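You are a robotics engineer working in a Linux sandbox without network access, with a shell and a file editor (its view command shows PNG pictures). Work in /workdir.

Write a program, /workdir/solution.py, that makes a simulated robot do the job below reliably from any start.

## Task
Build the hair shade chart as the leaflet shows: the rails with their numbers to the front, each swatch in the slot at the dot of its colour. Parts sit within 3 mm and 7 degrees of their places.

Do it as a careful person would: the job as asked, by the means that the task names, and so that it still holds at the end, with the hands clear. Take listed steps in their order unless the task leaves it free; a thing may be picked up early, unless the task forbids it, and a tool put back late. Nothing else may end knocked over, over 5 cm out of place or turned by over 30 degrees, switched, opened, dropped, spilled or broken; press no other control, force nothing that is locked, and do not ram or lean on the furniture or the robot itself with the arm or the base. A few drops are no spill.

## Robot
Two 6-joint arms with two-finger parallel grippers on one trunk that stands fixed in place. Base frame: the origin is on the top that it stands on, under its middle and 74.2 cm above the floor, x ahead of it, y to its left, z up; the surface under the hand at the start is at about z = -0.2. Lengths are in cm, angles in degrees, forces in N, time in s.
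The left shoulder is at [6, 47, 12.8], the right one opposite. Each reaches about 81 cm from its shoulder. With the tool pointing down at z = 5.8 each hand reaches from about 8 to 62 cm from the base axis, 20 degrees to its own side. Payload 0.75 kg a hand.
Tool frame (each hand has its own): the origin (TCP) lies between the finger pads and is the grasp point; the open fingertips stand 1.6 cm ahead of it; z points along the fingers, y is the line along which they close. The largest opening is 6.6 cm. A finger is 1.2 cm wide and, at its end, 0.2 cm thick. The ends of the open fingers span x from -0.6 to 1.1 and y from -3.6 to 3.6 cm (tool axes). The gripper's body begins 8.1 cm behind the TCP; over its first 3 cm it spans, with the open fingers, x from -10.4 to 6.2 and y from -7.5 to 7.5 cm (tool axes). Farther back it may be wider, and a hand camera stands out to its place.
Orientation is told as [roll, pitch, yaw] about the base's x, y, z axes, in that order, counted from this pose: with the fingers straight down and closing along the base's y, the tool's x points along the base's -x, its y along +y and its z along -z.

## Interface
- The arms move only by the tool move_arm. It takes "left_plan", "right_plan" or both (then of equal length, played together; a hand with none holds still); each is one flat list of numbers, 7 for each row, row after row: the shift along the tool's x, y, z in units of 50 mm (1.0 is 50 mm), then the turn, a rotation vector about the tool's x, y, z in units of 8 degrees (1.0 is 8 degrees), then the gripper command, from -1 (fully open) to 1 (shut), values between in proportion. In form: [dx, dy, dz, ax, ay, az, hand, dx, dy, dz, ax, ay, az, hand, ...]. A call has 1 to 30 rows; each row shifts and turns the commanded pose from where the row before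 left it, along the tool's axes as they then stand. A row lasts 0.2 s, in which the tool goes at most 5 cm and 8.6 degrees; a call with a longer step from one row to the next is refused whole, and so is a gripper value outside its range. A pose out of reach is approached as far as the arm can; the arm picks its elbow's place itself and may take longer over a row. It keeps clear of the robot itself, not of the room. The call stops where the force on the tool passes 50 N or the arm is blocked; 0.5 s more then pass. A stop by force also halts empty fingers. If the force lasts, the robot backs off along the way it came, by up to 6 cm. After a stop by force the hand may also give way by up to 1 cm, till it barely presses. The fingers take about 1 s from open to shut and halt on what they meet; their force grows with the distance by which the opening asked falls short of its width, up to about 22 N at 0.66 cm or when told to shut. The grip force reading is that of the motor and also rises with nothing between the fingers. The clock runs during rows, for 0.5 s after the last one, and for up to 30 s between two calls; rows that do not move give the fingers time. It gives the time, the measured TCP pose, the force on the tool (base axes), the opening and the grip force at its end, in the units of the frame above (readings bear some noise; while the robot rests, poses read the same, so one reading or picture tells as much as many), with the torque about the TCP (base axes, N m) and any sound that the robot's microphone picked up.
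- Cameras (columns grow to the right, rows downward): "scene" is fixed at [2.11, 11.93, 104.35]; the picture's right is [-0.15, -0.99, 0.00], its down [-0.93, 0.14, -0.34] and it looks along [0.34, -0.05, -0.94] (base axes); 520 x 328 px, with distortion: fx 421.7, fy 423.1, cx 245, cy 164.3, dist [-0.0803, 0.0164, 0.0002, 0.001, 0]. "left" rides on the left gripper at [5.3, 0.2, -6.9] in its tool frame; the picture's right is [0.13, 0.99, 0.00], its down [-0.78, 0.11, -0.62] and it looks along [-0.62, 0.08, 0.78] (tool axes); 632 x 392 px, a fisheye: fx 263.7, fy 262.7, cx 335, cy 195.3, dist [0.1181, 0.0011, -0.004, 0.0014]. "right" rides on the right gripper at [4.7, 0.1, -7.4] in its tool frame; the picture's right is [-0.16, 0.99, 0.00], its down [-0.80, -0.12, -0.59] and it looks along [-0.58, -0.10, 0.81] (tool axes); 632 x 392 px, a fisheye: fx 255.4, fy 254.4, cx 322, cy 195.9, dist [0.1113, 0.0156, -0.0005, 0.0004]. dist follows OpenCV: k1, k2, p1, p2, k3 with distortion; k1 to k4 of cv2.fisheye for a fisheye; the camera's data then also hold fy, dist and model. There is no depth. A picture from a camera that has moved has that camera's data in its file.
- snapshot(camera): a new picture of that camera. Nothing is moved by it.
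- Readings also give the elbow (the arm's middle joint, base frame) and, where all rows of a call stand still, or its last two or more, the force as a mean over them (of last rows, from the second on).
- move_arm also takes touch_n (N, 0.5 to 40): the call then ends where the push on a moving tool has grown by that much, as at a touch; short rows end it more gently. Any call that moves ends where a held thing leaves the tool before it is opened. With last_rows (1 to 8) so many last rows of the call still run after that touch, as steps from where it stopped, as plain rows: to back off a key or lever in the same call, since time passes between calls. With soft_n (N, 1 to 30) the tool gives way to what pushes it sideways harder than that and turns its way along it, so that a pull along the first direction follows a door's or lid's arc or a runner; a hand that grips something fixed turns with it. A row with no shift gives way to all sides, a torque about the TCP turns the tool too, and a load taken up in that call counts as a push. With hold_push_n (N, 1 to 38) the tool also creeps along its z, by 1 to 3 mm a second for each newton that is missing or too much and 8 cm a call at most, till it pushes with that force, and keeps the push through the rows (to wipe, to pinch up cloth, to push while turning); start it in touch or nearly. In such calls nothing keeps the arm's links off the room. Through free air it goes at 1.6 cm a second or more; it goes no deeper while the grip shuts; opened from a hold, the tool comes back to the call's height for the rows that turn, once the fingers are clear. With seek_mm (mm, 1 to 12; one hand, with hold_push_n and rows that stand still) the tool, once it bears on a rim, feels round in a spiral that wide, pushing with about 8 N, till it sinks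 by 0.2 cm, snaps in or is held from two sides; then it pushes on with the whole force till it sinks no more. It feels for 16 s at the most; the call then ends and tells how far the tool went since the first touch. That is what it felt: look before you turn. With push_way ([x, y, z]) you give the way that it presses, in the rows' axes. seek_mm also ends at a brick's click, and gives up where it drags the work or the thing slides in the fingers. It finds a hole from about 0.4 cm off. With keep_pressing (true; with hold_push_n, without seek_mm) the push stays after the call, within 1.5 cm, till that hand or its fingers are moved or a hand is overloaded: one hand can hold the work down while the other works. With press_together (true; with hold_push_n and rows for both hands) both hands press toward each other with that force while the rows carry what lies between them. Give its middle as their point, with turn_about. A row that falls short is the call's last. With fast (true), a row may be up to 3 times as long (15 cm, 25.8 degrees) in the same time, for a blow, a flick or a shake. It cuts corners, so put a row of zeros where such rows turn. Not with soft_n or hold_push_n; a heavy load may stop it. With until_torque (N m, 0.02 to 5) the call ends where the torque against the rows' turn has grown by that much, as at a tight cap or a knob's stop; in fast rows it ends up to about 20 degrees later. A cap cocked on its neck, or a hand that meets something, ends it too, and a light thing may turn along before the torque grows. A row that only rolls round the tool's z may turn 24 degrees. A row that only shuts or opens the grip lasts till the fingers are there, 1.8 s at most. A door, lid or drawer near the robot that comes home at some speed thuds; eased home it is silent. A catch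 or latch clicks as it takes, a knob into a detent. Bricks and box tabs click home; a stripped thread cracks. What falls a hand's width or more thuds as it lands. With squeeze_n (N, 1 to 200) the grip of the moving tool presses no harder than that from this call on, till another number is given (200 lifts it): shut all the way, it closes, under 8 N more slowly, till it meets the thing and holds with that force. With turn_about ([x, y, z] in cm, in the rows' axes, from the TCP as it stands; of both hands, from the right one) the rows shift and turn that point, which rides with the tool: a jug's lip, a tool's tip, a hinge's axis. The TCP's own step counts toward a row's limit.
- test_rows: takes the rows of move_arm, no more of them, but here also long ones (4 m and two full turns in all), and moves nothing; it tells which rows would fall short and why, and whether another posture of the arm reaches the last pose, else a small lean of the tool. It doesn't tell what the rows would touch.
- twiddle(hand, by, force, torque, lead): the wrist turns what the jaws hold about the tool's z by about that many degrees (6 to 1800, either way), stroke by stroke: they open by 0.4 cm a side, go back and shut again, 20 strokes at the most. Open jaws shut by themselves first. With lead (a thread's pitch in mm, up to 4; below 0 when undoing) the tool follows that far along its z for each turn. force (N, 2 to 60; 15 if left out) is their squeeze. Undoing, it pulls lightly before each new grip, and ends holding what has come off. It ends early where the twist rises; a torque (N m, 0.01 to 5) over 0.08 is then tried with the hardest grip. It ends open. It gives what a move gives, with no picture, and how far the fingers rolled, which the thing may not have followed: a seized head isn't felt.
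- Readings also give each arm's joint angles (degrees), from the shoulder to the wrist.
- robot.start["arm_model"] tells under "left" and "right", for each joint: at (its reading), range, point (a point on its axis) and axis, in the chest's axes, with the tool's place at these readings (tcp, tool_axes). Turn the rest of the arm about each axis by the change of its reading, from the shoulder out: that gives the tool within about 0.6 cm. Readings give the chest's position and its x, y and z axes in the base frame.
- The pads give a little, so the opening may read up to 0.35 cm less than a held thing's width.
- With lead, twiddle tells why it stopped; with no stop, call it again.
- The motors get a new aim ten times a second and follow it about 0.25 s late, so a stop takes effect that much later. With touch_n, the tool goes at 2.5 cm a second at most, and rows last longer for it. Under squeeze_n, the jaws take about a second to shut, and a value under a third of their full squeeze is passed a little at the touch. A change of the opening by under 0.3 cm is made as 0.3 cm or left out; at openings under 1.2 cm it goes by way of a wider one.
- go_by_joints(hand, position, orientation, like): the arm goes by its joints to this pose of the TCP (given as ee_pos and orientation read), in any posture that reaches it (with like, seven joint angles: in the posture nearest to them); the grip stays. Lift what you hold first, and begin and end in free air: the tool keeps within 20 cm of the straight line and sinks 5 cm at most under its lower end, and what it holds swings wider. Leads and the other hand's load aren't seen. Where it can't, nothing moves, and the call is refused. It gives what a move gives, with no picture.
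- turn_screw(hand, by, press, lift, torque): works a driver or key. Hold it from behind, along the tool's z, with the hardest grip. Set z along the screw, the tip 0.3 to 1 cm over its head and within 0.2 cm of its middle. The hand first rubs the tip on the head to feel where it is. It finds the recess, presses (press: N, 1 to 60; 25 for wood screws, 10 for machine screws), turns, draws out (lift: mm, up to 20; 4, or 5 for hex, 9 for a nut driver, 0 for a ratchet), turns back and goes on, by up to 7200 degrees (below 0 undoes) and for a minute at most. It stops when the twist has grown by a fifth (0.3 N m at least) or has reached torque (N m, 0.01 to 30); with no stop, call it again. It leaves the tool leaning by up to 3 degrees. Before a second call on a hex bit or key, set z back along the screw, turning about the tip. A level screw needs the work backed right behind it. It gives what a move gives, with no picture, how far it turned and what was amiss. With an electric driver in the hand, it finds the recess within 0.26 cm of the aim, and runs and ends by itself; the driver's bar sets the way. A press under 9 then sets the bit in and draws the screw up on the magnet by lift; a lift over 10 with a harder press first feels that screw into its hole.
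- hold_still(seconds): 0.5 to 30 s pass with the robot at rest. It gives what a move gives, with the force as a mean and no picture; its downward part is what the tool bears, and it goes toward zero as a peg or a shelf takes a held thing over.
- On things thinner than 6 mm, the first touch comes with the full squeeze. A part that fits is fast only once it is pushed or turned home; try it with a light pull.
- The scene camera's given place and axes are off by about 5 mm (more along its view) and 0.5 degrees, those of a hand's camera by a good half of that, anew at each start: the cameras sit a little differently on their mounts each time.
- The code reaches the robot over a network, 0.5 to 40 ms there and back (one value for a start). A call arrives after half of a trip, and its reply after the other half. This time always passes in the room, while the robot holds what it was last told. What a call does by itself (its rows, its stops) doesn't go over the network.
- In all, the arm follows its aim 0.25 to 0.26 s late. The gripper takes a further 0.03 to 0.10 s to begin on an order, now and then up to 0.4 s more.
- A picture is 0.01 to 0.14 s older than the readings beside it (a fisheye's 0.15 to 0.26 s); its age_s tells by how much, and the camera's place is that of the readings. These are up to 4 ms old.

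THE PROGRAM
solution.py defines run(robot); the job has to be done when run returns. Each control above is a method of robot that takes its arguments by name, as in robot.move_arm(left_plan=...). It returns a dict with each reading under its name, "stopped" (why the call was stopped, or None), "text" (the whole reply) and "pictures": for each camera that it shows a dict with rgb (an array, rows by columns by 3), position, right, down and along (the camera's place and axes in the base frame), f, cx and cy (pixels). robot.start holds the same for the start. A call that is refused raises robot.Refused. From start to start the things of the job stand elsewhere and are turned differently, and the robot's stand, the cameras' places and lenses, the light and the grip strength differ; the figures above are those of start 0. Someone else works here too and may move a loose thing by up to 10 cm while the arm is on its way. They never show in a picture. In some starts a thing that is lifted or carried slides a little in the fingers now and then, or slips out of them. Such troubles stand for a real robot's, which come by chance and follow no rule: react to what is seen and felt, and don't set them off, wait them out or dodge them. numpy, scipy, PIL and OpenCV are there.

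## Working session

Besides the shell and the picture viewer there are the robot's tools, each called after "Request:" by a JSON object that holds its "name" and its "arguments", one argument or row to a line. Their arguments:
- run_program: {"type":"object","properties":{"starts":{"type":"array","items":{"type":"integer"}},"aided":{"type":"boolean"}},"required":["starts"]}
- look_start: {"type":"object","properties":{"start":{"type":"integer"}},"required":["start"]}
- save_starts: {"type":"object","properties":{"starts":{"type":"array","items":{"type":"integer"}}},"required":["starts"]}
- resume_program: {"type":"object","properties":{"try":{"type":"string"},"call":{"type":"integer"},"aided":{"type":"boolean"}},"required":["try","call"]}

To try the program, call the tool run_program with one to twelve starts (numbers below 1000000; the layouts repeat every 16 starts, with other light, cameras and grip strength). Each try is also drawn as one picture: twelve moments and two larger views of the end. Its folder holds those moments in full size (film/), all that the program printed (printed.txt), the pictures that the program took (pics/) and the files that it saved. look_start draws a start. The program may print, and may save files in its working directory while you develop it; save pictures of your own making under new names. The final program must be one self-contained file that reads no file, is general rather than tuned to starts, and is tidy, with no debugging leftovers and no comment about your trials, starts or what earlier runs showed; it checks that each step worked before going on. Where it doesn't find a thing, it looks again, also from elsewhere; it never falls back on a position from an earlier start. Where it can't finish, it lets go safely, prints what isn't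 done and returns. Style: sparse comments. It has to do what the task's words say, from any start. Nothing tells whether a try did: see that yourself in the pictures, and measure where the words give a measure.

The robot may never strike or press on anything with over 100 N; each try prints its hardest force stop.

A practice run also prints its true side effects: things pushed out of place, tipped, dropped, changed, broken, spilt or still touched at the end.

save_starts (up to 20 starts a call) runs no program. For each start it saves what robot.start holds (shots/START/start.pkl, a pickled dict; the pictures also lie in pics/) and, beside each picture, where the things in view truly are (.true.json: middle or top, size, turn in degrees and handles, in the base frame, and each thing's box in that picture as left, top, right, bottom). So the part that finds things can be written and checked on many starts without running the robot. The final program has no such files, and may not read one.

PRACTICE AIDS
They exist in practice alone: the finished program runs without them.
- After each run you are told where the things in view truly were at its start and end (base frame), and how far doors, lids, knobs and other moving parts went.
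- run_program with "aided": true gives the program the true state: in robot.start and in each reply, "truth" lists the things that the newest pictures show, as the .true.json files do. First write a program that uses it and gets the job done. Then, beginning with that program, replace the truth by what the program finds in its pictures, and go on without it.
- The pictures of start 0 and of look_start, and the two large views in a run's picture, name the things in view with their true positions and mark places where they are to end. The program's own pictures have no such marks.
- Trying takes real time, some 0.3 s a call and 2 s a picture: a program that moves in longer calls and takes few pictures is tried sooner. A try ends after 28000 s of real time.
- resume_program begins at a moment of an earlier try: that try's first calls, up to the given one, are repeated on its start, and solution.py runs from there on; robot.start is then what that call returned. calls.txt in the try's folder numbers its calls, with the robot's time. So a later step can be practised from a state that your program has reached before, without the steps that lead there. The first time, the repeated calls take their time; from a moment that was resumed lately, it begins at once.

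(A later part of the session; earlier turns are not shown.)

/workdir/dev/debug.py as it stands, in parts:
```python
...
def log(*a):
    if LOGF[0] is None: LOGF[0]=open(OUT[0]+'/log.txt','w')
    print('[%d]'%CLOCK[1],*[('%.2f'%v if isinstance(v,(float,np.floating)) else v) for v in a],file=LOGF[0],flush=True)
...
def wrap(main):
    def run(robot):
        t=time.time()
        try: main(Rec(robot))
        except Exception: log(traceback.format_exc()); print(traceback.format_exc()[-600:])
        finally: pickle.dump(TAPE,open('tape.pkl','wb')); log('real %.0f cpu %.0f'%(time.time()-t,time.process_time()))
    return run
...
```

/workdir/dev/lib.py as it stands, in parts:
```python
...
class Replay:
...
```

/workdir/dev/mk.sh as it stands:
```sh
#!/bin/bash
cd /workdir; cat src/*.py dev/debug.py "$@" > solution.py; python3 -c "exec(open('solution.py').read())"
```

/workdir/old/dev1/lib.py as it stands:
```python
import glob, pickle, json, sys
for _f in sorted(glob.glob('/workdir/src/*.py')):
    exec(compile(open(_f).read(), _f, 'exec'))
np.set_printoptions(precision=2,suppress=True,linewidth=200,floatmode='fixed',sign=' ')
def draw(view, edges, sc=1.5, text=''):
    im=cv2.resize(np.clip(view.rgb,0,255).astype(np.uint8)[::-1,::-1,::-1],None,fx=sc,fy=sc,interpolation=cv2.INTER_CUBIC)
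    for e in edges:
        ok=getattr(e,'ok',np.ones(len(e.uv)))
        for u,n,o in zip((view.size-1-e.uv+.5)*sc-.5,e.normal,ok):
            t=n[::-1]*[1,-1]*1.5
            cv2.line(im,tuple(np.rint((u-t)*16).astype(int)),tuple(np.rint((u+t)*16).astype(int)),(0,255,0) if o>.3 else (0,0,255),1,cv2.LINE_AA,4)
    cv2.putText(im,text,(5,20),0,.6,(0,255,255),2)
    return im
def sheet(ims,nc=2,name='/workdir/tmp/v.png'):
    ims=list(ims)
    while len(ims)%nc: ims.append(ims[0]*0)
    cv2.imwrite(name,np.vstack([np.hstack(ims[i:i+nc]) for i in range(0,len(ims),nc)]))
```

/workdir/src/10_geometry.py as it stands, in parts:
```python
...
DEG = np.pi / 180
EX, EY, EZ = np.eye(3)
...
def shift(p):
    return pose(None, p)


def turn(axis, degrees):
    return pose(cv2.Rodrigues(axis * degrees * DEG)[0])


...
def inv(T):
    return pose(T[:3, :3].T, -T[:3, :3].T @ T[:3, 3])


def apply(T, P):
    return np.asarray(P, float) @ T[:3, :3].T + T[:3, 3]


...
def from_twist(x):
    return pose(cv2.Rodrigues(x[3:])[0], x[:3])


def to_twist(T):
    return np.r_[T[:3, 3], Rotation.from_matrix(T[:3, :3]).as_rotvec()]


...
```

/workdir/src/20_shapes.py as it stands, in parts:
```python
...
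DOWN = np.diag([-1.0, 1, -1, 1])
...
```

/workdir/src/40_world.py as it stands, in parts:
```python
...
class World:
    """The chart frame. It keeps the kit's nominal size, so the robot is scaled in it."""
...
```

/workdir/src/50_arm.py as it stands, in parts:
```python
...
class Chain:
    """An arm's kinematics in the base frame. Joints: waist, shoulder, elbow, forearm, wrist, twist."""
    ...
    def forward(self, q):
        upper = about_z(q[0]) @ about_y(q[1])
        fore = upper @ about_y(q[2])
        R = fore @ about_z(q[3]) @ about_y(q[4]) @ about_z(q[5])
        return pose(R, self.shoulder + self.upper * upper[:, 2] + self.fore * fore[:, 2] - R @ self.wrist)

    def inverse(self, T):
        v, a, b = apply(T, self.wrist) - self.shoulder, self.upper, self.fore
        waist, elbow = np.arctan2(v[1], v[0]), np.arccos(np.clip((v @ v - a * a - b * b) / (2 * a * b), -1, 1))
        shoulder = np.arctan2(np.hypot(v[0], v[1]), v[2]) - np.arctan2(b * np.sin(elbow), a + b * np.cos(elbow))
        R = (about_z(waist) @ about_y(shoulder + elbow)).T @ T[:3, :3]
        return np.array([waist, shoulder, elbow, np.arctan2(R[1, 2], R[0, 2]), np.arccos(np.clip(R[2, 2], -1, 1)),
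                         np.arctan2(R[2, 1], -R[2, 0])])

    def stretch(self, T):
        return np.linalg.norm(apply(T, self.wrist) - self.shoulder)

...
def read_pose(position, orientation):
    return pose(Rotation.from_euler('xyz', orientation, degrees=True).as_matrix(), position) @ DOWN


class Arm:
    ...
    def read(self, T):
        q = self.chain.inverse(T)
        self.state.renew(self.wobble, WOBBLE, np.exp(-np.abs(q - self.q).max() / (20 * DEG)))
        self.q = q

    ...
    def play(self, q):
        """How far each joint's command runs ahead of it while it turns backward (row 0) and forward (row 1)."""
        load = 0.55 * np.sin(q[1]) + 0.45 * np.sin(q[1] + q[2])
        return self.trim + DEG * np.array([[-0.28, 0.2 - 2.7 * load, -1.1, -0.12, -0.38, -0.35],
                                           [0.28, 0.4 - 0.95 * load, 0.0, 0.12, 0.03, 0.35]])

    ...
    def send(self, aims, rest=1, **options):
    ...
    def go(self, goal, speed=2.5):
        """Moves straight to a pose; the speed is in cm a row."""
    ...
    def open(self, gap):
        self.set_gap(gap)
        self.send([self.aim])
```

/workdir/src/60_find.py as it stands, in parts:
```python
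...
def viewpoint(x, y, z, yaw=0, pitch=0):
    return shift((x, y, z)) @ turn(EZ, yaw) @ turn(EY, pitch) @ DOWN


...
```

View /workdir/runs/010_start1/film.png

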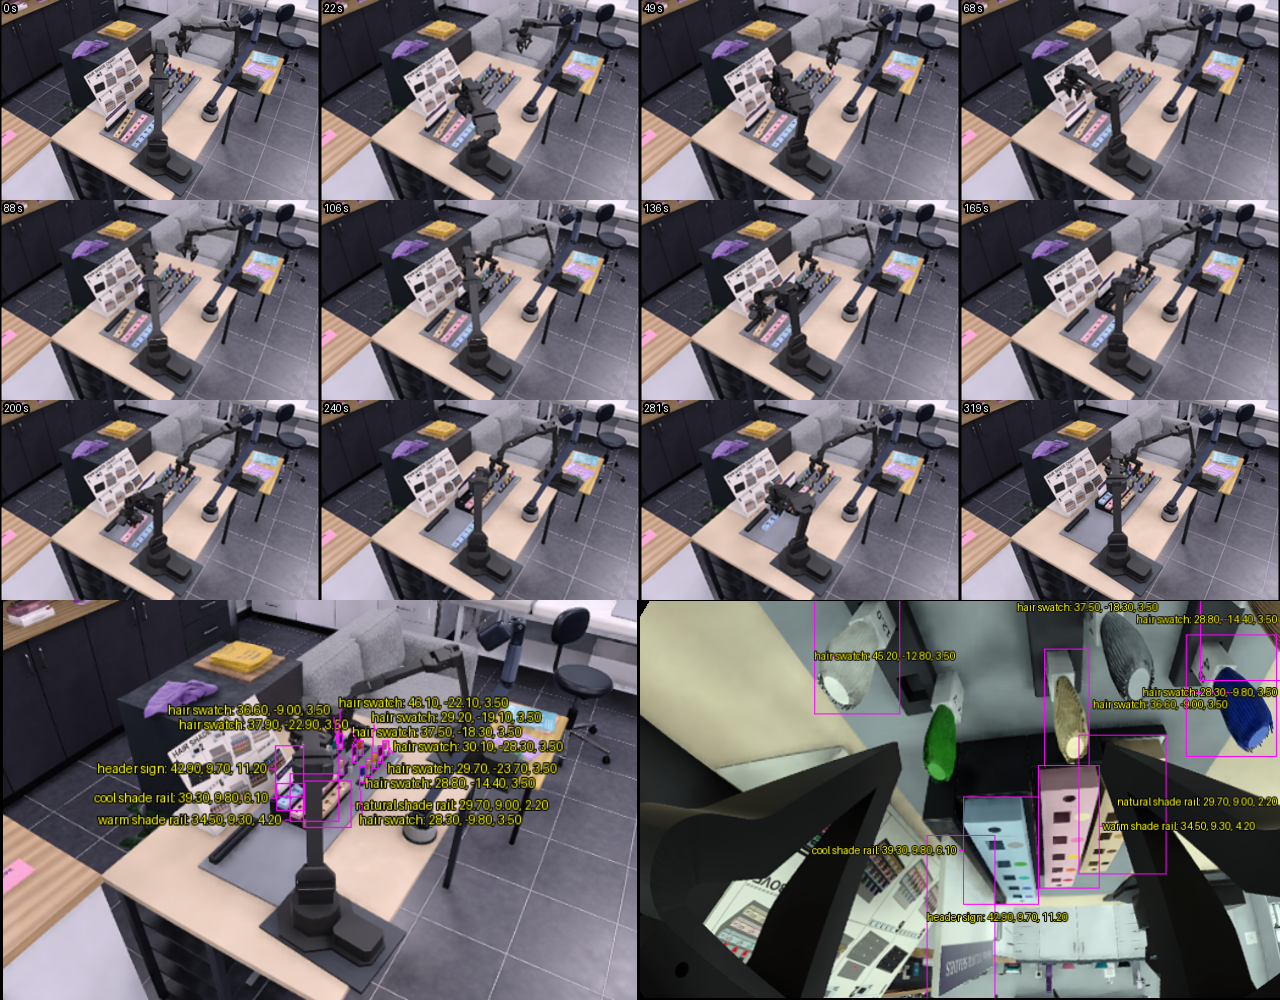

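```bash
cd /workdir && for s in 3 5; do grep -E '=====|shut|observe|step|placed|REPLY| rel ' runs/010_start$s/log.txt | grep -vE 'step 0.55|step 0.30' | cut -c1-88; done; grep -E '=====|shut|observe|step|placed|REPLY' runs/010_start1/log.txt | tail -15 | cut -c1-88; tail -n1 runs/010_start1/log.txt
```

```text
[32] ===== header sign left c0.4 [ 0.00  0.00  8.70] w0.5 sp2.0 lean 18 cam 1 room 5.31 
[40] rel [ 0.01  0.08  0.06 -0.43 -0.54  0.50]
[42] shut 0.40 0.78 [ 0.02  0.13  0.12 -0.77 -0.81  0.65]
[53] observe right 0.40 0.92 [ 0.01 -0.07  0.11 -1.06 -0.27 -0.20]
[55] observe right 0.40 0.76 [ 0.01 -0.08  0.11 -1.13 -0.21 -0.18]
[62] step 0.12 [-0.10 -0.02 -0.02] [ 0.05 -0.04  0.75] [ 4.60 -5.50  0.00] [ 0.46 -1.88 
[63] step -0.15 [-0.06 -0.08 -0.23] [ 0.10 -0.09  0.51] [ 3.60 -5.20  1.20] [ 0.50 -1.75
[64] step -0.45 [-0.01 -0.06 -0.32] [ 0.16 -0.08  0.42] [ 3.20 -3.00 -0.80] [ 0.49 -1.69
[66] step -0.75 [-0.05 -0.04 -0.72] [ 0.13 -0.06  0.03] [ 1.80 -2.00 -0.40] [-0.22 -1.84
[67] step -1.05 [-0.00 -0.06 -1.03] [ 0.15 -0.08 -0.25] [ 4.00 -3.10  1.70] [-0.20 -1.97
[69] step -1.35 [-0.05  0.01 -1.33] [ 0.10 -0.01 -0.45] [ 3.80 -4.10  1.80] [-0.17 -1.89
[76] placed 0.97 [ 0.01  0.00 -0.31 -0.08 -0.04 -0.10]
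[77] placed 0.73 [-0.01 -0.01 -0.32  0.03 -0.01 -0.06]
[77] ===== natural rail left c0.5 [-1.05  0.00  0.85] w1.7 sp0.6 lean 0 cam 1 room 1.09 
[85] rel [ 0.33 -0.18 -0.18 -0.22 -0.07  0.74]
[87] shut 1.60 0.84 [ 0.01 -0.15 -0.14  0.04  0.86  0.49]
[101] observe right 1.60 0.84 [ 0.01 -0.15 -0.14  0.11  0.60  0.29]
[103] observe right 1.60 0.80 [ 0.01 -0.14 -0.14  0.10  0.71  0.28]
[109] step 0.12 [ 0.03  0.07 -0.10] [ 0.06  0.06  0.21] [ 1.60 -3.70 -1.00] [ 0.25 -1.76
[110] step -0.15 [ 0.02  0.02 -0.24] [ 0.03  0.02  0.03] [ 0.90 -2.20 -0.80] [ 0.37 -1.6
[111] step -0.45 [-0.00  0.08 -0.53] [ 0.03  0.08 -0.30] [ 1.00 -2.30 -0.50] [ 0.29 -1.3
[113] step -0.75 [-0.02  0.02 -0.84] [ 0.05  0.02 -0.72] [ 0.40 -1.10 -0.50] [-0.20 -1.0
[114] step -1.05 [-0.03 -0.07 -1.02] [ 0.02 -0.07 -0.98] [-0.70  1.00  0.10] [ 0.04 -0.8
[116] step -1.35 [-0.05 -0.02 -1.15] [ 0.00 -0.02 -1.10] [ 0.60  1.30  2.80] [-0.09 -0.7
[123] placed 0.91 [-0.02 -0.03  0.08  0.11  0.96 -0.07]
[124] placed 0.74 [-0.02 -0.03  0.10  0.06  0.89 -0.04]
[124] ===== warm rail left c0.5 [-1.05  0.00  0.85] w1.7 sp0.6 lean 0 cam 1 room 3.08 1.
[132] rel [ 0.09  0.01 -0.01  0.07  0.17  0.34]
[134] shut 1.60 0.90 [ 0.00  0.05  0.07  0.30  1.14  0.26]
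[148] observe right 1.61 0.84 [ 0.00  0.05  0.08  0.30  1.00  0.15]
[150] observe right 1.61 0.81 [ 0.00  0.05  0.08  0.32  1.09  0.16]
[155] step 0.12 [ 0.17 -0.12  0.07] [ 0.03 -0.12  0.44] [ 2.00 -2.50  0.90] [-0.60 -0.90
[156] step -0.15 [-0.04  0.06 -0.38] [-0.16  0.05  0.06] [ 1.10 -1.80 -1.40] [-0.44 -0.6
[157] step -0.45 [-0.03 -0.02 -0.53] [-0.16 -0.03 -0.01] [-1.70  5.50 -2.40] [-0.39 -0.2
[159] step -0.75 [-0.02 -0.05 -0.76] [-0.01 -0.05 -0.51] [-2.10  2.70 -1.30] [ 0.30 -0.1
[160] step -1.05 [-0.02 -0.08 -0.99] [-0.00 -0.08 -0.78] [-2.10  3.20  2.40] [ 0.03 -0.0
[162] step -1.35 [ 0.01 -0.05 -1.12] [-0.01 -0.05 -1.11] [ 1.90 -0.40  8.10] [-0.20 -0.5
[169] placed 0.95 [-0.01 -0.07  0.07  0.07  1.10  0.03]
[170] placed 0.84 [-0.01 -0.07  0.07  0.06  1.10  0.04]
[170] ===== cool rail left c1.4 [-1.05 -0.07  0.94] w1.7 sp0.6 lean 6 cam 1 room 8.90 0.
[177] rel [ 0.02  0.26 -0.63 -0.04 -0.55  0.07]
[178] REPLY move_arm stopped in row 2 (left hand): the held thing left the tool; the com
[32] ===== header sign left c0.4 [ 0.00  0.00  8.70] w0.5 sp2.0 lean 18 cam 1 room 5.31 
[39] rel [-0.05 -0.04 -0.03 -0.18 -0.71  0.30]
[41] shut 0.38 0.83 [ 0.02  0.11 -0.04 -1.72 -0.31  0.54]
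[52] observe right 0.38 0.82 [ 0.02 -0.24 -0.03 -1.00  0.17 -0.45]
[54] observe right 0.38 0.65 [ 0.01 -0.25 -0.03 -0.89  0.19 -0.32]
[60] step 0.12 [ 0.03 -0.05  0.20] [ 0.01 -0.05  0.68] [ 3.50 -4.00  1.40] [-0.19 -1.82 
[61] step -0.15 [ 0.10 -0.12  0.20] [ 0.03 -0.12  0.61] [ 5.50 -4.40  2.50] [-0.22 -1.81
[62] step -0.45 [ 0.10 -0.13  0.18] [ 0.01 -0.13  0.56] [ 4.80 -3.90  4.60] [-0.17 -1.69
[70] placed 0.83 [ 0.09  0.01  0.06  0.20 -0.19  0.52]
[71] placed 0.56 [ 0.12  0.02  0.07 -0.49 -0.38  0.37]
[71] ===== natural rail left c0.5 [-1.05  0.00  0.85] w1.7 sp0.6 lean 0 cam 1 room 1.70 
[78] rel [ 0.08 -0.00  0.08 -0.03  0.14  0.06]
[80] shut 1.58 0.85 [ 0.03  0.02  0.10 -0.12  0.75  0.04]
[93] observe right 1.58 0.82 [ 0.02  0.02  0.13 -0.06  0.46  0.03]
[95] observe right 1.58 0.86 [ 0.02  0.02  0.13 -0.05  0.60  0.03]
[100] step 0.12 [-0.03  0.01  0.02] [ 0.09 -0.00  0.64] [-1.80  1.90 -0.70] [ 0.51 -0.67
[101] step -0.15 [ 0.03 -0.03 -0.14] [ 0.19 -0.03  0.41] [-0.60  0.70  0.50] [ 0.37 -0.5
[102] step -0.45 [ 0.04 -0.04 -0.28] [ 0.20 -0.04  0.27] [-0.40  0.70  2.40] [ 0.10 -0.3
[104] step -0.75 [ 0.00 -0.00 -0.72] [ 0.18 -0.01 -0.05] [-0.20  2.60  2.60] [ 0.29 -0.3
[105] step -1.05 [ 0.02 -0.03 -0.64] [ 0.20 -0.04 -0.13] [-1.20  1.30 12.30] [ 0.46 -0.1
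[107] step -1.35 [ 0.00  0.01 -1.05] [ 0.22 -0.02  0.26] [-1.40  4.00 11.70] [ 0.17  0.1
[114] placed 0.91 [ 0.23 -0.04  0.76  3.04  1.18 -1.03]
[115] placed 0.82 [ 0.22 -0.02  0.83  3.35  1.32 -1.02]
[115] ===== warm rail left c0.5 [-1.05  0.00  0.85] w1.7 sp0.6 lean 0 cam 1 room 1.71 0.
[122] rel [ 0.00  0.02  0.07 -0.04 -0.02 -0.01]
[124] shut 1.58 0.91 [ 0.02  0.01  0.12 -0.27  0.64 -0.22]
[137] observe right 1.58 0.85 [ 0.02  0.01  0.14 -0.28  0.48 -0.16]
[139] observe right 1.58 0.90 [ 0.02  0.01  0.14 -0.26  0.60 -0.15]
[144] step 0.12 [ 0.01  0.01  0.12] [ 0.15  0.00  0.87] [-2.30  3.40 -0.80] [ 0.14 -0.51
[145] step -0.15 [ 0.03 -0.04 -0.17] [ 0.21 -0.05  0.46] [ 1.00 -2.10 -0.60] [ 0.24 -0.9
[146] step -0.45 [ 0.02 -0.00 -0.43] [ 0.25 -0.01  0.28] [-2.50  2.60  1.50] [ 0.27 -0.5
[148] step -0.75 [ 0.01 -0.03 -0.61] [ 0.24 -0.05  0.15] [-2.50  3.50  1.30] [-0.01 -0.3
[149] step -1.05 [ 0.04 -0.02 -0.69] [ 0.28 -0.03 -0.05] [ 0.10 -1.00  8.70] [-0.04 -0.6
[151] step -1.35 [ 0.06  0.02 -1.00] [ 0.27 -0.01  0.24] [-1.00  0.20 10.50] [ 0.44 -0.2
[158] placed 0.98 [ 0.26 -0.01  0.84  3.42  1.17 -1.21]
[159] placed 0.82 [ 0.25 -0.01  0.82  3.41  1.17 -1.20]
[159] ===== cool rail left c1.6 [-1.05  0.00  0.85] w1.7 sp0.6 lean 0 cam 1 room 6.89 0.
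[166] rel [-0.09  0.04  0.00 -0.27 -0.78 -0.69]
[168] shut 1.58 0.91 [ 0.03  0.02  0.05 -0.44 -0.02 -0.54]
[181] observe right 1.58 0.90 [ 0.02  0.03  0.06 -0.31  0.03 -0.42]
[183] observe right 1.58 0.86 [ 0.02  0.03  0.07 -0.28  0.18 -0.41]
[189] step 0.12 [ 0.04  0.00  0.21] [ 0.07  0.00  0.48] [ 2.10 -3.80  1.10] [ 0.31 -1.68
[190] step -0.15 [ 0.12 -0.12  0.24] [ 0.19 -0.12  0.35] [ 0.90 -3.60  5.90] [ 0.30 -1.2
[191] step -0.45 [ 0.09 -0.12  0.33] [ 0.21 -0.13  0.25] [ 1.30 -3.20  8.20] [ 0.40 -0.7
[199] placed 0.15 [ 0.12 -0.03  1.28  0.84  8.53 -0.61]
[200] placed 0.13 [ 0.12 -0.03  1.28  0.84  8.53 -0.61]
[159] placed 0.97 [-0.05 -0.04  0.11  0.09  0.64 -0.00]
[160] placed 0.79 [-0.06 -0.05  0.09  0.02  0.84  0.00]
[160] ===== cool rail left c2.7 [-1.05 -0.07  0.94] w1.7 sp0.6 lean 6 cam 1 room 8.58 0.
[169] shut 1.60 0.92 [ 0.02  0.10  0.11 -0.46  0.16  0.06]
[182] observe right 1.60 0.89 [ 0.01  0.10  0.13 -0.40  0.34  0.04]
[184] observe right 1.60 0.80 [ 0.01  0.10  0.13 -0.39  0.42  0.03]
[187] step 0.55 [-0.01  0.15  0.43] [-0.10  0.15  0.79] [ 1.60 -0.40 -0.20] [ 0.36 -0.96
[188] step 0.30 [-0.01  0.11  0.16] [-0.06  0.11  0.36] [ 0.00  0.10  0.60] [ 0.36 -0.48
[190] step 0.12 [-0.06  0.09  0.18] [-0.14  0.08  0.57] [-3.30  1.90 -0.40] [ 0.44 -0.28
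[191] step -0.15 [-0.02  0.05 -0.32] [-0.14  0.05 -0.10] [ 1.50 -0.90 -0.70] [ 0.17 -0.5
[192] step -0.45 [ 0.03  0.03 -0.46] [-0.10  0.03 -0.28] [ 0.40 -0.10  2.60] [-0.05 -0.3
[194] step -0.75 [ 0.03 -0.02 -0.46] [-0.04 -0.02 -0.29] [-4.00  6.20  1.70] [ 0.03 -0.1
[195] step -1.05 [-0.02 -0.06 -0.42] [-0.02 -0.06 -0.50] [-1.20  1.50 12.40] [-0.06  0.0
[203] placed 0.87 [-0.02 -0.01  0.09  0.14  0.62  0.05]
[204] placed 0.79 [-0.03 -0.02  0.08  0.09  0.91  0.04]
[204] real 367 cpu 26
```

```bash
cd /workdir && cat >> dev/lib.py <<'E'
def moves(run,name):
    """(call, kind, nrows, cmd joints, read joints, rotated?, force) for each move of an arm."""
    rep=Replay(run); ch=Chain(rep.start,name); aim=None; out=[]
    for i,(n,k,r) in enumerate(rep.tape):
        if n=='go_by_joints' and k['hand']==name: aim=read_pose(k['position'],k['orientation']); rows=np.ones((1,7))
        elif n=='move_arm' and name+'_plan' in k and aim is not None:
            rows=np.array(k[name+'_plan']).reshape(-1,7)
            for x in rows: aim=aim@from_twist(np.r_[x[:3]*5,x[3:6]*8*DEG])
        else: continue
        T=read_pose(r[name+'_ee_pos'],r[name+'_orientation'])
        if r['stopped']: aim=None; continue
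        out.append((i,len(rows),ch.inverse(aim)/DEG,ch.inverse(T)/DEG,bool(np.abs(rows[:,3:6]).max()>0),np.array(r[name+'_wrist_force'])))
    return out
E
cat > dev/t7.py <<'E'
exec(open('/workdir/dev/lib.py').read())
m=moves(sys.argv[1],sys.argv[2]); lo,hi=map(int,sys.argv[3:5])
for a,b in zip(m,m[1:]):
    if lo<=b[0]<=hi: print('%3d %2d %s'%(b[0],b[1],'R' if b[4] else ' '),'dc',np.clip(b[2]-a[2],-9,9),'dq',np.clip(b[3]-a[3],-9,9),'lead',b[2]-b[3])
E
python3 dev/t7.py 010_start1 left 133 150; python3 dev/t7.py 010_start3 left 150 178; sed -n '/=== cool/,$p' runs/010_start3/log.txt | head -12
```

```text
134  4 R dc [ 0.67  1.43  4.08 -0.27 -4.68  0.45] dq [ 0.20  1.71  2.63 -0.37 -4.14  0.40] lead [ 0.41 -0.47 -0.30 -0.03  0.05  0.09]
140  3 R dc [-0.12 -1.55 -1.22  0.08  0.59 -0.47] dq [-0.02 -0.13 -0.33  0.01  0.46 -0.22] lead [ 0.30 -1.89 -1.20  0.04  0.18 -0.16]
142  8   dc [-0.52  0.13  3.20  0.04 -3.32 -0.54] dq [-0.09  0.07  2.01  0.05 -3.02 -0.51] lead [-0.14 -1.83 -0.01  0.04 -0.13 -0.18]
143  4   dc [ 0.65  0.22  0.40 -0.05 -0.62  0.67] dq [ 0.06  0.01  0.66  0.03 -0.81  0.15] lead [ 0.45 -1.63 -0.27 -0.04  0.06  0.34]
145  3   dc [ 0.04  0.37  0.12 -0.00 -0.49  0.04] dq [ 0.10 -0.02  0.14 -0.08 -0.43  0.12] lead [ 0.39 -1.24 -0.29  0.03  0.01  0.25]
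146  4   dc [-0.37  0.33  0.80  0.03 -1.13 -0.39] dq [-0.02 -0.03  0.90  0.07 -1.14  0.05] lead [ 0.03 -0.88 -0.38 -0.01  0.02 -0.18]
147  4   dc [-0.19  0.53  0.65  0.02 -1.18 -0.20] dq [-0.02  0.08  0.47 -0.03 -0.99 -0.12] lead [-0.14 -0.43 -0.20  0.03 -0.17 -0.26]
149  2   dc [-0.11  0.42 -0.29  0.01 -0.13 -0.12] dq [-0.05  0.23  0.14  0.07 -0.28 -0.18] lead [-0.21 -0.24 -0.63 -0.03 -0.02 -0.20]
150  2   dc [ 0.08  0.31 -0.14 -0.01 -0.17  0.08] dq [ 0.01  0.33 -0.10  0.01 -0.01  0.11] lead [-0.14 -0.26 -0.66 -0.04 -0.19 -0.23]
152  4   dc [ 0.33  0.63 -0.21  0.01 -0.40  0.35] dq [ 0.29  0.54  0.00  0.02 -0.45  0.02] lead [ 0.22 -0.49 -1.20  0.14  0.66 -0.08]
153  4   dc [-0.82 -0.44  1.49 -0.01 -1.09 -0.77] dq [-0.09 -0.03  1.32  0.00 -1.21 -0.33] lead [-0.50 -0.90 -1.03  0.12  0.78 -0.51]
155  2   dc [-0.08  0.04 -0.01 -0.00 -0.03 -0.08] dq [ 0.02  0.04  0.02  0.00 -0.06  0.02] lead [-0.60 -0.90 -1.06  0.12  0.81 -0.62]
156  2   dc [ 0.00 -0.06  0.57 -0.00 -0.51  0.03] dq [-0.16 -0.33  1.37  0.03 -0.85 -0.12] lead [-0.44 -0.63 -1.86  0.09  1.15 -0.47]
157  3   dc [ 0.06  0.91 -1.39  0.00  0.48  0.04] dq [ 0.01  0.53 -0.79 -0.06  0.47 -0.01] lead [-0.39 -0.24 -2.47  0.16  1.15 -0.42]
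159  4   dc [ 0.75  0.44  0.04  0.01 -0.45  0.77] dq [ 0.06  0.40 -0.09  0.04 -0.11  0.17] lead [ 0.30 -0.19 -2.34  0.13  0.81  0.19]
160  3   dc [-0.23  0.17  0.54 -0.01 -0.72 -0.20] dq [ 0.04  0.04  0.37 -0.11 -0.49  0.07] lead [ 0.03 -0.07 -2.17  0.24  0.58 -0.08]
162  3   dc [-0.25 -0.74  2.00 -0.01 -1.27 -0.19] dq [-0.02 -0.25  0.88  0.06 -0.85 -0.08] lead [-0.20 -0.55 -1.05  0.18  0.16 -0.19]
163  2   dc [ 0.00  0.00  0.00  0.00  0.00  0.00] dq [-0.17 -0.02  0.09 -0.08  0.04  0.04] lead [-0.03 -0.54 -1.14  0.26  0.12 -0.23]
165  5   dc [-0.36  0.42 -2.50 -0.00  2.06 -0.46] dq [ 0.02  0.13 -1.40 -0.02  1.17 -0.14] lead [-0.42 -0.25 -2.24  0.27  1.01 -0.55]
166  5   dc [-0.05 -0.13 -1.77 -0.00  1.90 -0.14] dq [ 0.03 -0.05 -1.69  0.03  1.92 -0.17] lead [-0.49 -0.33 -2.32  0.24  0.98 -0.51]
167  4 R dc [ 1.26 -0.98 -6.84 -1.24  6.75  1.58] dq [ 0.59 -0.11 -5.95 -0.85  6.27  0.79] lead [ 0.18 -1.20 -3.22 -0.15  1.47  0.29]
168  5 R dc [-0.16 -0.88 -9.00  0.40  9.00  0.27] dq [ 0.06 -1.58 -7.84 -0.15  9.00  0.32] lead [-0.05 -0.50 -4.76  0.40  2.24  0.23]
171 27 R dc [-3.81 -9.00  9.00 -2.16 -9.00 -3.78] dq [-3.43 -9.00  9.00 -1.89 -9.00 -3.05] lead [-0.43 -0.91 -0.59  0.13  0.11 -0.50]
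173  9 R dc [ 0.64  9.00  9.00 -0.52 -9.00  1.63] dq [ 0.00  9.00  9.00 -0.67 -9.00  1.28] lead [ 0.21 -0.53 -0.58  0.29  0.43 -0.14]
175  5   dc [ 0.20  1.53  0.87 -0.27 -2.37  0.57] dq [ 0.14  1.39  0.57 -0.12 -2.04  0.49] lead [ 0.27 -0.39 -0.28  0.13  0.11 -0.06]
176  4   dc [-0.60  0.66  0.78 -0.10 -1.49 -0.41] dq [ 0.01  0.30  0.65 -0.15 -1.15  0.11] lead [-0.34 -0.02 -0.15  0.18 -0.23 -0.58]
177  4   dc [ 0.73  1.26 -1.16 -0.09 -0.04  0.80] dq [ 0.13  0.26 -0.27 -0.22  0.35  0.27] lead [ 0.26  0.98 -1.04  0.31 -0.62 -0.04]
[170] ===== cool rail left c1.4 [-1.05 -0.07  0.94] w1.7 sp0.6 lean 6 cam 1 room 8.90 0.36 roll 0 dy 0
[172] look left stand 0.78
[172] pre 0.99 182.95 [-0.00 -0.00 -0.00]
[174] look left stand 0.63
[174] pre 0.96 170.52 [-0.00 -0.00  0.00] gap 2.11
[175] down [ 0.02 -0.34 -0.12] [-0.90 -1.40  0.40]
[176] down [-0.01 -0.24  0.19] [-1.40  4.10 13.40]
[177] down [-0.01 -0.26  0.63] [-7.20 13.20 25.40]
[177] rel [ 0.02  0.26 -0.63 -0.04 -0.55  0.07]
[178] REPLY move_arm stopped in row 2 (left hand): the held thing left the tool; the commanded pose is now the measured one stopped in row 2 (left hand): the held thing left the tool; the commanded pose is now the measured one
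[178] Traceback (most recent call last):
  File "solution.py", line 1290, in run
```

```bash
cd /workdir && cat > dev/t8.py <<'E'
exec(open('/workdir/dev/lib.py').read())
rows=[]
for run in ['010_start1','010_start3','010_start5']:
    rep=Replay(run)
    for name in ('left','right'):
        ch=Chain(rep.start,name)
        J=[];Q=[]
        for i,n,c,q,R,f in moves(run,name):
            j=np.array(rep.tape[i][2][name+'_joint angles']); J.append(j);Q.append(q)
            rows.append((ch.stretch(ch.forward(c*DEG)),c[2],*(c-q)[[1,2,4]],i))
        J=np.array(J)[:,[0,1,3,4,5,6]];Q=np.array(Q)
        sg=np.array([np.sign(np.corrcoef(J[:,k],Q[:,k])[0,1]) for k in range(6)])
        d=Q-J*sg
        print(run,name,sg,d.mean(0),d.std(0),ch.upper,ch.fore,ch.wrist)
print({k:v for k,v in rep.tape[60][2].items() if k.startswith('left')}); print(rep.start['arm_model']['left'])
rows=np.array(sorted(rows)); print(rows[rows[:,0]>58.3][::2])
E
python3 dev/t8.py
```

```text
010_start1 left [-1.00  1.00  1.00 -1.00  1.00 -1.00] [  0.02  11.19 -11.19  -0.01  -0.02  -0.02] [ 0.04  0.04  0.06  0.05  0.06  0.06] 30.59148410914384 29.99065187687657 [ -0.01   0.01 -19.98]
010_start1 right [ 1.00  1.00  1.00  1.00  1.00  1.00] [  0.02  11.27 -11.31  -0.01  -0.01   0.05] [ 0.03  0.05  0.05  0.04  0.07  0.07] 30.58553416241083 29.997443224381644 [ -0.01   0.00 -19.97]
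010_start3 left [-1.00  1.00  1.00 -1.00  1.00 -1.00] [  0.01  11.26 -11.31   0.00   0.02  -0.04] [ 0.04  0.06  0.10  0.05  0.07  0.05] 30.592317663099667 29.999363326577452 [ -0.01  -0.00 -19.97]
010_start3 right [ 1.00  1.00  1.00  1.00  1.00  1.00] [ -0.01  11.18 -11.18   0.01  -0.02   0.04] [ 0.06  0.04  0.05  0.05  0.05  0.06] 30.59113923998255 29.99358931505197 [ -0.00  -0.00 -19.97]
010_start5 left [-1.00  1.00  1.00 -1.00  1.00 -1.00] [  0.02  11.26 -11.28  -0.03   0.01  -0.02] [ 0.04  0.05  0.07  0.05  0.06  0.05] 30.590890801021146 29.997633239974114 [ -0.01  -0.00 -19.98]
010_start5 right [ 1.00  1.00  1.00  1.00  1.00  1.00] [ -0.01  11.25 -11.26  -0.01  -0.04   0.01] [ 0.04  0.04  0.04  0.05  0.04  0.07] 30.59192540524378 29.995848046021305 [ -0.01   0.01 -19.97]
{'left_ee_pos': [43.33, 3.41, 18.01], 'left_orientation': [0.2, -17.4, -91.8], 'left_wrist_force': [3.5, -4.0, 1.4], 'left_ft_torque': [0.01, 0.05, 0.04], 'left_finger_gap': 0.38, 'left_grasp_force': 33.3, 'left_joint angles': [45.2, 38.8, 0.0, 42.4, 12.4, 86.6, -46.0], 'left_elbow': [22.48, 30.42, 32.51], "left joints allow a turn about the tool's z of": [120.0, -220.0]}
{'at': [63.74, 40.95, 0.0, 26.8, 0.09, 113.62, 63.22], 'range': [[-175.0, 175.0], [-104.0, 70.0], [0.0, 0.0], [2.0, 178.0], [-175.0, 175.0], [-105.0, 126.0], [-175.0, 175.0]], 'point': [[6.0, 47.0, -4.8], [6.0, 47.0, 0.0], [6.0, 47.0, 0.0], [16.69, 25.33, 18.76], [24.88, 8.73, 26.33], [28.97, 0.43, 30.12], [28.85, 0.65, 19.65]], 'axis': [[0.0, 0.0, -1.0], [0.8968, 0.4424, 0.0], [0.0, 0.0, 0.0], [0.8968, 0.4424, 0.0], [-0.4095, 0.8301, -0.3786], [0.8971, 0.4419, -0.0015], [0.012, -0.0209, 0.9997]], 'slides': [False, False, False, False, False, False, False], 'tcp': [28.74, 0.85, 10.15], 'tool_axes': [[-0.9999, 0.0088, 0.0114], [0.0091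, 0.9997, 0.0208], [-0.0112, 0.0209, -0.9997]]}
[[ 58.31  31.56  -0.33  -2.32   0.98 166.00]
 [ 58.34  31.24  -1.90  -0.26  -0.36  57.00]
 [ 58.42  30.75  -1.82  -0.25  -0.10  60.00]
 [ 58.46  30.52  -1.71  -1.27   0.60  70.00]
 [ 58.50  30.17  -1.97  -0.50  -0.26  67.00]
 [ 58.55  29.80  -0.54  -1.01  -0.04  67.00]
 [ 58.61  29.35  -0.70  -0.79  -0.29  66.00]
 [ 58.72  28.58  -1.20  -2.05   0.78  72.00]
 [ 58.74  28.42  -1.75  -0.84   0.15  63.00]
 [ 58.83  27.66  -1.83  -0.37  -0.08  60.00]
 [ 58.89  27.20  -2.06  -0.86   0.11  59.00]
 [ 58.94  26.78   0.24  -3.26   1.48 143.00]
 [ 59.05  25.90  -0.53  -1.21   0.16  73.00]
 [ 59.11  25.39  -2.43  -0.49  -0.14  74.00]
 [ 59.19  24.72  -1.20  -3.22   1.47 167.00]
 [ 59.31  23.54  -1.76  -1.14   0.42  55.00]
 [ 59.34  23.32  -1.24  -0.66  -0.03  69.00]
 [ 59.49  21.92  -0.86  -0.97   0.13  50.00]
 [ 59.68  19.96   0.77  -3.81   1.65  48.00]
 [ 60.01  15.86   0.24  -2.73   1.03  47.00]
 [ 60.05  15.33   0.07  -3.06   1.26 122.00]]
```

```bash
cd /workdir && cat > dev/t8.py <<'E'
exec(open('/workdir/dev/lib.py').read())
from scipy.optimize import lsq_linear
for run,lo,hi in [('010_start3',30,178),('010_start5',30,80)]:
    rep=Replay(run); w=World(rep); a=w.left; ch=a.chain
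    for i,n,c,q,R,f in moves(run,'left'):
        if not lo<=i<=hi or not R: continue
        b,ah=a.play(q*DEG)/DEG; lead=c-q
        ex=lead-np.clip(lead,b,ah)
        print(i,n,'%.2f'%ch.stretch(ch.forward(c*DEG)),c[[1,2,4]],'lead',lead,'ex',(ch.forward((q+ex)*DEG)-ch.forward(q*DEG))[:3,3])
E
python3 dev/t8.py
```

```text
33 30 41.26 [  5.58  94.17  70.78] lead [ 0.72 -0.35 -0.40 -0.40 -0.31  0.91] ex [ 0.12  0.15  0.03]
36 5 38.32 [   9.24  101.54   60.73] lead [ 0.25  0.05 -0.37  0.01 -0.10  0.18] ex [ 0.00 -0.00 -0.08]
47 5 42.18 [  5.92  91.77  72.64] lead [-0.33 -1.20 -1.40 -0.04  0.35 -0.00] ex [-0.01 -0.04  0.17]
48 22 59.68 [ 53.77  19.96  93.43] lead [-0.31  0.77 -3.81  0.23  1.65 -0.83] ex [ 0.10 -0.10  0.23]
50 3 59.49 [ 52.84  21.92  91.60] lead [-0.15 -0.86 -0.97 -0.06  0.13 -0.28] ex [-0.02  0.03 -0.01]
56 3 59.21 [ 50.30  24.51  90.73] lead [ 0.32 -2.23 -0.51 -0.26  0.17  0.52] ex [-0.04  0.04  0.06]
57 3 59.33 [ 51.38  23.46  91.14] lead [ 0.23 -1.26 -1.36 -0.19  0.27  0.40] ex [-0.04  0.01  0.14]
74 4 59.11 [ 49.23  25.39  89.16] lead [ 0.37 -2.43 -0.49 -0.21 -0.14 -0.08] ex [ 0.03  0.05  0.28]
75 3 59.18 [ 50.33  24.82  89.31] lead [ 0.10 -1.27 -0.91 -0.22  0.17  0.26] ex [-0.06  0.02 -0.00]
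78 30 43.04 [ 11.28  89.49  77.59] lead [ 0.42 -1.32 -0.32  0.19  0.27 -0.51] ex [ 0.01  0.14  0.00]
79 8 41.69 [  8.83  93.04  77.85] lead [ 0.32 -1.25 -0.34  0.16  0.38 -0.39] ex [-0.08  0.10  0.01]
81 8 36.84 [  18.51  105.10   57.08] lead [-0.08 -0.34 -0.36  0.23  0.44  0.25] ex [-0.10  0.11  0.00]
92 5 39.83 [ 11.86  97.81  70.60] lead [-0.06 -1.28 -1.28 -0.11  0.19  0.50] ex [ 0.03 -0.03  0.09]
93 7 36.62 [   6.17  105.64   68.83] lead [-0.19 -1.33 -0.52 -0.08  0.32 -0.16] ex [-0.06  0.07  0.12]
94 30 36.18 [   5.29  106.67   69.07] lead [-0.33 -1.33 -0.42  0.20  0.18  0.53] ex [-0.03  0.04  0.13]
95 6 36.16 [   5.25  106.72   69.08] lead [-0.15 -1.08 -0.70 -0.00  0.51  0.55] ex [-0.10  0.14  0.01]
96 21 58.08 [ 53.80  33.11  94.36] lead [-0.31 -0.61 -1.24 -0.04  0.51 -0.21] ex [-0.07  0.10  0.08]
98 5 56.73 [ 54.42  41.12  86.06] lead [-0.06 -0.69 -0.60  0.13  0.32 -0.32] ex [-0.04  0.09  0.00]
104 3 56.89 [ 53.38  40.28  86.57] lead [ 0.30 -1.76 -0.93 -0.05  0.11 -0.13] ex [ 0.00  0.03  0.00]
121 6 58.29 [ 53.03  31.67  94.94] lead [ 0.41 -1.48 -2.73 -0.04  1.16 -0.08] ex [ 0.17 -0.09  0.85]
122 7 60.05 [  55.68   15.33  109.86] lead [ 0.09  0.07 -3.06 -0.06  1.26  0.32] ex [ 0.01 -0.01  0.50]
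125 30 40.43 [  5.53  96.29  78.06] lead [ 0.11 -1.15 -0.42  0.27  0.15 -0.62] ex [ 0.02  0.06 -0.00]
126 12 37.03 [ -1.52 104.66  76.67] lead [ 0.29 -0.91 -0.54  0.02  0.24 -0.47] ex [-0.04  0.06  0.00]
128 8 31.48 [   9.39  117.41   54.08] lead [-0.18 -0.16 -0.35  0.07  0.03 -0.05] ex [ 0.00  0.00  0.00]
139 6 34.91 [   2.07  109.64   68.50] lead [ 0.02 -1.25 -1.43  0.13  0.40 -0.10] ex [ 0.04 -0.05  0.29]
140 4 36.64 [   6.86  105.60   68.82] lead [-0.56 -0.14 -1.60  0.07  0.53 -0.65] ex [-0.05 -0.17  0.24]
141 30 36.48 [   5.62  105.96   68.16] lead [-0.39 -1.27 -0.97  0.10  0.58  0.28] ex [-0.16  0.12  0.10]
142 7 36.47 [   5.54  105.99   68.11] lead [-0.54 -1.34 -0.91  0.37  0.33 -0.06] ex [-0.11  0.05  0.13]
143 22 58.94 [ 57.30  26.78  96.63] lead [-0.32  0.24 -3.26 -0.18  1.48 -0.39] ex [ 0.02 -0.16  0.45]
145 4 58.13 [ 57.05  32.81  91.20] lead [ 0.19 -0.58 -0.98  0.15  0.61 -0.42] ex [-0.08  0.18  0.01]
167 4 59.19 [ 57.32  24.72  97.92] lead [ 0.18 -1.20 -3.22 -0.15  1.47  0.29] ex [ 0.06 -0.13  1.10]
168 5 60.05 [  56.44   15.33  109.41] lead [-0.05 -0.50 -4.76  0.40  2.24  0.23] ex [ 0.10  0.04  1.81]
171 27 34.12 [ -9.26 111.48  71.70] lead [-0.43 -0.91 -0.59  0.13  0.11 -0.50] ex [-0.08  0.01  0.06]
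173 9 27.98 [   2.86  125.02   47.47] lead [ 0.21 -0.53 -0.58  0.29  0.43 -0.14] ex [-0.03  0.14 -0.01]
33 29 51.98 [ 28.43  61.83  85.31] lead [ 0.25 -0.55 -0.76 -0.22 -0.23  0.31] ex [-0.01 -0.03  0.01]
35 5 49.08 [ 29.91  71.80  75.08] lead [ 0.23 -0.30 -0.40 -0.12  0.29  0.31] ex [-0.09  0.01 -0.00]
46 5 52.21 [ 27.21  60.98  85.87] lead [-0.12 -1.63 -1.37 -0.24  0.27  0.02] ex [ 0.00 -0.04  0.15]
47 17 60.01 [ 55.02  15.86  96.34] lead [-0.31  0.24 -2.73 -0.02  1.03 -0.63] ex [ 0.01 -0.04  0.18]
49 3 59.83 [ 53.20  18.16  95.24] lead [-0.23 -1.67 -0.89 -0.03  0.23 -0.39] ex [-0.05  0.05 -0.01]
55 4 59.31 [ 50.01  23.54  92.05] lead [ 0.26 -1.76 -1.14 -0.13  0.42  0.08] ex [-0.09  0.09 -0.00]
68 4 59.41 [ 51.66  22.64  91.72] lead [ 0.36 -0.17 -1.71 -0.47  0.45 -0.24] ex [-0.02 -0.04  0.10]
69 3 59.34 [ 50.86  23.32  91.25] lead [ 0.05 -1.24 -0.66 -0.02 -0.03  0.03] ex [ 0.00  0.00  0.00]
72 18 44.76 [ 14.57  84.76  77.56] lead [ 0.22 -1.28 -0.34  0.14  0.15  0.08] ex [-0.04  0.02 -0.00]
74 8 39.76 [ 23.40  97.99  56.44] lead [-0.28 -0.19 -0.34  0.11  0.23 -0.47] ex [-0.06  0.03 -0.00]
```

```bash
cd /workdir && cat > dev/x2.py <<'E'
def main(robot):
    w=World(robot); a=w.left; ch=a.chain
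    w.state.x[6]=-0.035
    w.right.jump((24,-30,26),(0,0,0))
    def at(r,az,lean=0):
        T=viewpoint(0,0,14,-90,-lean); v=apply(T,ch.wrist)-ch.shoulder
        h=np.sqrt(r*r-v[2]**2)
        return shift((h*np.cos(az*DEG)-v[0],h*np.sin(az*DEG)-v[1],0))@T
    def jump(T): a.jump(T[:3,3],Rotation.from_matrix((T@DOWN)[:3,:3]).as_euler('xyz',degrees=True))
    def lead(): return (ch.inverse(a.aim)-a.q)/DEG
    def jmove(dq,n=4):
        c=ch.inverse(a.aim); d=np.r_[dq,0,0,0]*DEG
        v=apply(ch.forward(c+d),ch.wrist)-apply(a.aim,ch.wrist)
        a.send([shift(v*(i+1)/n)@a.aim for i in range(n)])
    def probe(tag):
        L=[]
        for s in (3,.3,-3,-.3):
            jmove(np.array([s/2,s,s]),8 if abs(s)>1 else 2); L.append(lead())
        log(tag,'mid',(L[1]+L[3])/2,'half',(L[1]-L[3])/2)
    A,B,C=at(38,-30),at(57.5,-60),at(59.9,-60)
    jump(A); probe('A jump'); probe('A again')
    a.go(at(50,-60)); a.go(A); probe('A after 50')
    a.go(A@turn(EZ,-170)); a.go(A); probe('A after turn')
    a.go(A@turn(EZ,-170)); a.go(A); probe('A after turn')
    a.go(B); probe('B'); a.go(A); probe('A after B')
    a.go(C); log('C',lead()); a.send([a.aim]*3); log('C',lead());jmove(np.array([1,0,0.]));log('C',lead()); a.go(B); probe('B after C'); a.go(A); probe('A after C')
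    a.go(C); log('C',lead()); a.go(A); probe('A after C')
    a.open(2); a.open(0); a.open(5); probe('A after grip')
    jump(A); probe('A jump')
    jump(B); probe('B jump')
    jump(at(59,-60)); probe('59 jump')
    jump(C); log('C',lead()); probe('C jump')
run=wrap(main)
E
dev/mk.sh dev/x2.py
```

```text
(no output)
```

Request:
{"name": "run_program", "arguments": {
  "starts": [3],
  "aided": true
}}

```text
start 3: the program ran to its end; ended at 192 s after 88 calls; force stops 0; side effects: none; picture: runs/011_start3/film.png
truly, at the start (base frame, cm): header sign middle [36.7, 26.9, 5.1], turned 102.0 degrees; natural shade rail middle [31.2, 24.8, 0.9], turned 93.0 degrees; hair swatch middle [37.3, -28.6, 3.4], turned 102.0 degrees; hair swatch middle [30.4, -34.7, 3.4], turned -78.0 degrees; hair swatch middle [35.3, -19.8, 3.4], turned 102.0 degrees; hair swatch middle [28.5, -25.9, 3.4], turned -78.0 degrees; hair swatch middle [39.2, -37.5, 3.4], turned 102.0 degrees; warm shade rail middle [22.9, 23.8, 0.9], turned 102.0 degrees; hair swatch middle [44.7, -36.0, 3.4], turned 108.0 degrees; hair swatch middle [44.1, -22.5, 3.4], turned -78.0 degrees; hair swatch middle [29.4, -30.3, 3.4], turned -78.0 degrees; hair swatch middle [31.4, -39.2, 3.4], turned -78.0 degrees; hair swatch middle [46.1, -31.3, 3.4], turned -79.0 degrees; cool shade rail middle [16.4, 22.4, 0.9], turned -78.0 degrees; hair swatch middle [36.3, -24.2, 3.4], turned 102.0 degrees; hair swatch middle [27.5, -21.5, 3.4], turned -78.0 degrees
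truly, at the end (base frame, cm): header sign middle [36.7, 26.9, 5.1], turned 102.0 degrees; natural shade rail middle [31.2, 24.8, 0.9], turned 93.0 degrees; hair swatch middle [37.3, -28.6, 3.4], turned 102.0 degrees; hair swatch middle [30.4, -34.7, 3.4], turned -78.0 degrees; hair swatch middle [35.3, -19.8, 3.4], turned 102.0 degrees; hair swatch middle [28.5, -25.9, 3.4], turned -78.0 degrees; hair swatch middle [39.2, -37.5, 3.4], turned 102.0 degrees; warm shade rail middle [22.9, 23.8, 0.9], turned 102.0 degrees; hair swatch middle [44.7, -36.0, 3.4], turned 108.0 degrees; hair swatch middle [44.1, -22.5, 3.4], turned -78.0 degrees; hair swatch middle [29.4, -30.3, 3.4], turned -78.0 degrees; hair swatch middle [31.4, -39.2, 3.4], turned -78.0 degrees; hair swatch middle [46.1, -31.3, 3.4], turned -79.0 degrees; cool shade rail middle [16.4, 22.4, 0.9], turned -78.0 degrees; hair swatch middle [36.3, -24.2, 3.4], turned 102.0 degrees; hair swatch middle [27.5, -21.5, 3.4], turned -78.0 degrees
```

```bash
cd /workdir && cat runs/011_start3/log.txt
```

```text
[6] A jump mid [-0.02 -0.67 -0.62  0.05 -0.01 -0.03] half [ 0.37  0.41  0.59  0.02 -0.24  0.35]
[10] A again mid [-0.09 -0.59 -0.66  0.04 -0.05 -0.10] half [ 0.34  0.48  0.49  0.02 -0.21  0.32]
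[16] A after 50 mid [ 0.02 -0.72 -0.40  0.00 -0.29  0.14] half [ 0.33  0.53  0.34 -0.03 -0.14  0.29]
[24] A after turn mid [ 0.35 -0.77 -0.56  0.12  0.14  0.40] half [ 0.30  0.56  0.34 -0.00 -0.09  0.29]
[32] A after turn mid [ 0.36 -0.84 -0.45 -0.01 -0.04  0.43] half [ 0.39  0.47  0.51 -0.03 -0.24  0.39]
[37] B mid [ 0.29 -1.69 -0.05 -0.04 -0.07  0.32] half [ 0.33  0.80  0.47 -0.04 -0.11  0.33]
[42] A after B mid [ 0.60 -0.85 -0.45 -0.03 -0.00  0.53] half [ 0.23  0.57  0.41  0.01 -0.22  0.18]
[43] C [-0.08 -2.31  2.28 -0.06 -1.61  0.04]
[44] C [-0.08 -2.31  2.28 -0.06 -1.61  0.04]
[45] C [ 0.58 -3.17  3.70 -0.04 -2.07  0.71]
[50] B after C mid [ 0.33 -1.65 -0.16 -0.03  0.15  0.29] half [ 0.39  0.74  0.48 -0.07 -0.21  0.34]
[55] A after C mid [ 0.73 -0.87 -0.31  0.03 -0.12  0.60] half [ 0.31  0.46  0.42  0.01 -0.12  0.30]
[56] C [-0.08 -3.98  5.58 -0.06 -3.24 -0.07]
[61] A after C mid [ 0.74 -0.99 -0.20 -0.04 -0.11  0.67] half [ 0.33  0.47  0.55  0.01 -0.26  0.28]
[68] A after grip mid [ 0.76 -1.14  0.01 -0.04 -0.17  0.89] half [ 0.35  0.49  0.51  0.00 -0.24  0.31]
[73] A jump mid [ 0.04 -0.84 -0.42 -0.04 -0.08  0.16] half [ 0.28  0.47  0.34  0.02 -0.05  0.27]
[78] B jump mid [ 0.00 -1.63 -0.13 -0.01 -0.33  0.12] half [ 0.32  0.91  0.28  0.02 -0.05  0.30]
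[83] 59 jump mid [-0.04 -1.67  0.07  0.04 -0.40  0.08] half [ 0.30  0.66  0.44  0.00 -0.19  0.29]
[84] C [-0.28 -0.63 -0.81 -0.01 -0.18 -0.07]
[88] C jump mid [-0.01 -1.65 -0.02  0.04 -0.44  0.12] half [ 0.33  1.01 -0.13  0.01  0.14  0.31]
[88] real 110 cpu 1
```

```bash
cd /workdir && python3 - <<'E'
s=open('dev/x2.py').read()
a=s.index("    jump(A); probe('A jump'); probe('A again')")
s=s[:a]+'''    def cart(tag):
        P=[]
        for s in (3,-3):
            jmove(np.array([s/2,s,s]),8); P.append(to_twist(inv(a.aim)@ch.forward(a.q))/[.1,.1,.1,DEG,DEG,DEG])
        log('%-12s'%tag,np.mean(P,0))
    jump(A); cart('jump'); cart('again'); cart('again')
    p=ch.forward(a.q); a.send([a.aim@shift(-0.02*i*EZ) for i in range(1,30)]); log('tiny',to_twist(inv(p)@ch.forward(a.q))); cart('tiny')
    def loop(f,n=7):
        T=a.aim; a.send([f(T,t/n) for t in (list(range(1,n+1))+list(range(n-1,-1,-1)))*2])
    for i in range(3): loop(lambda T,t:shift(np.array([5.3,-17.1,3.7])*t**1.3)@T); cart('transl')
    for i in range(3): loop(lambda T,t:T@turn(EZ,-43*t**1.3)); cart('twist')
    for i in range(3): loop(lambda T,t:T@turn(EY,-23*t**1.3)); cart('pitch')
    for i in range(3): loop(lambda T,t:shift(np.array([5.3,-17.1,3.7])*t**1.3)@T@turn(EZ,-43*t**1.3)); cart('both')
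    jump(A); cart('jump')
    for i in range(3):
        a.send([shift(np.array([5.3,-17.1,3.7])*t/7)@A for t in range(1,8)]); a.send([shift(np.array([5.3,-17.1,3.7])*t/7)@A for t in range(6,-1,-1)]); cart('two calls')
    print(a.reply['text'])
    print(robot.test_rows(left_plan=[0,0,0,0,0,0,-1])['text'], a.aim)
run=wrap(main)
'''
open('dev/x2.py','w').write(s)
E
dev/mk.sh dev/x2.py; head -5 runs/011_start3/calls.txt | cut -c1-400
```

```text
1 1.2 s go_by_joints
2 3.5 s go_by_joints
3 5.8 s move_arm
4 6.9 s move_arm
5 9.2 s move_arm
```

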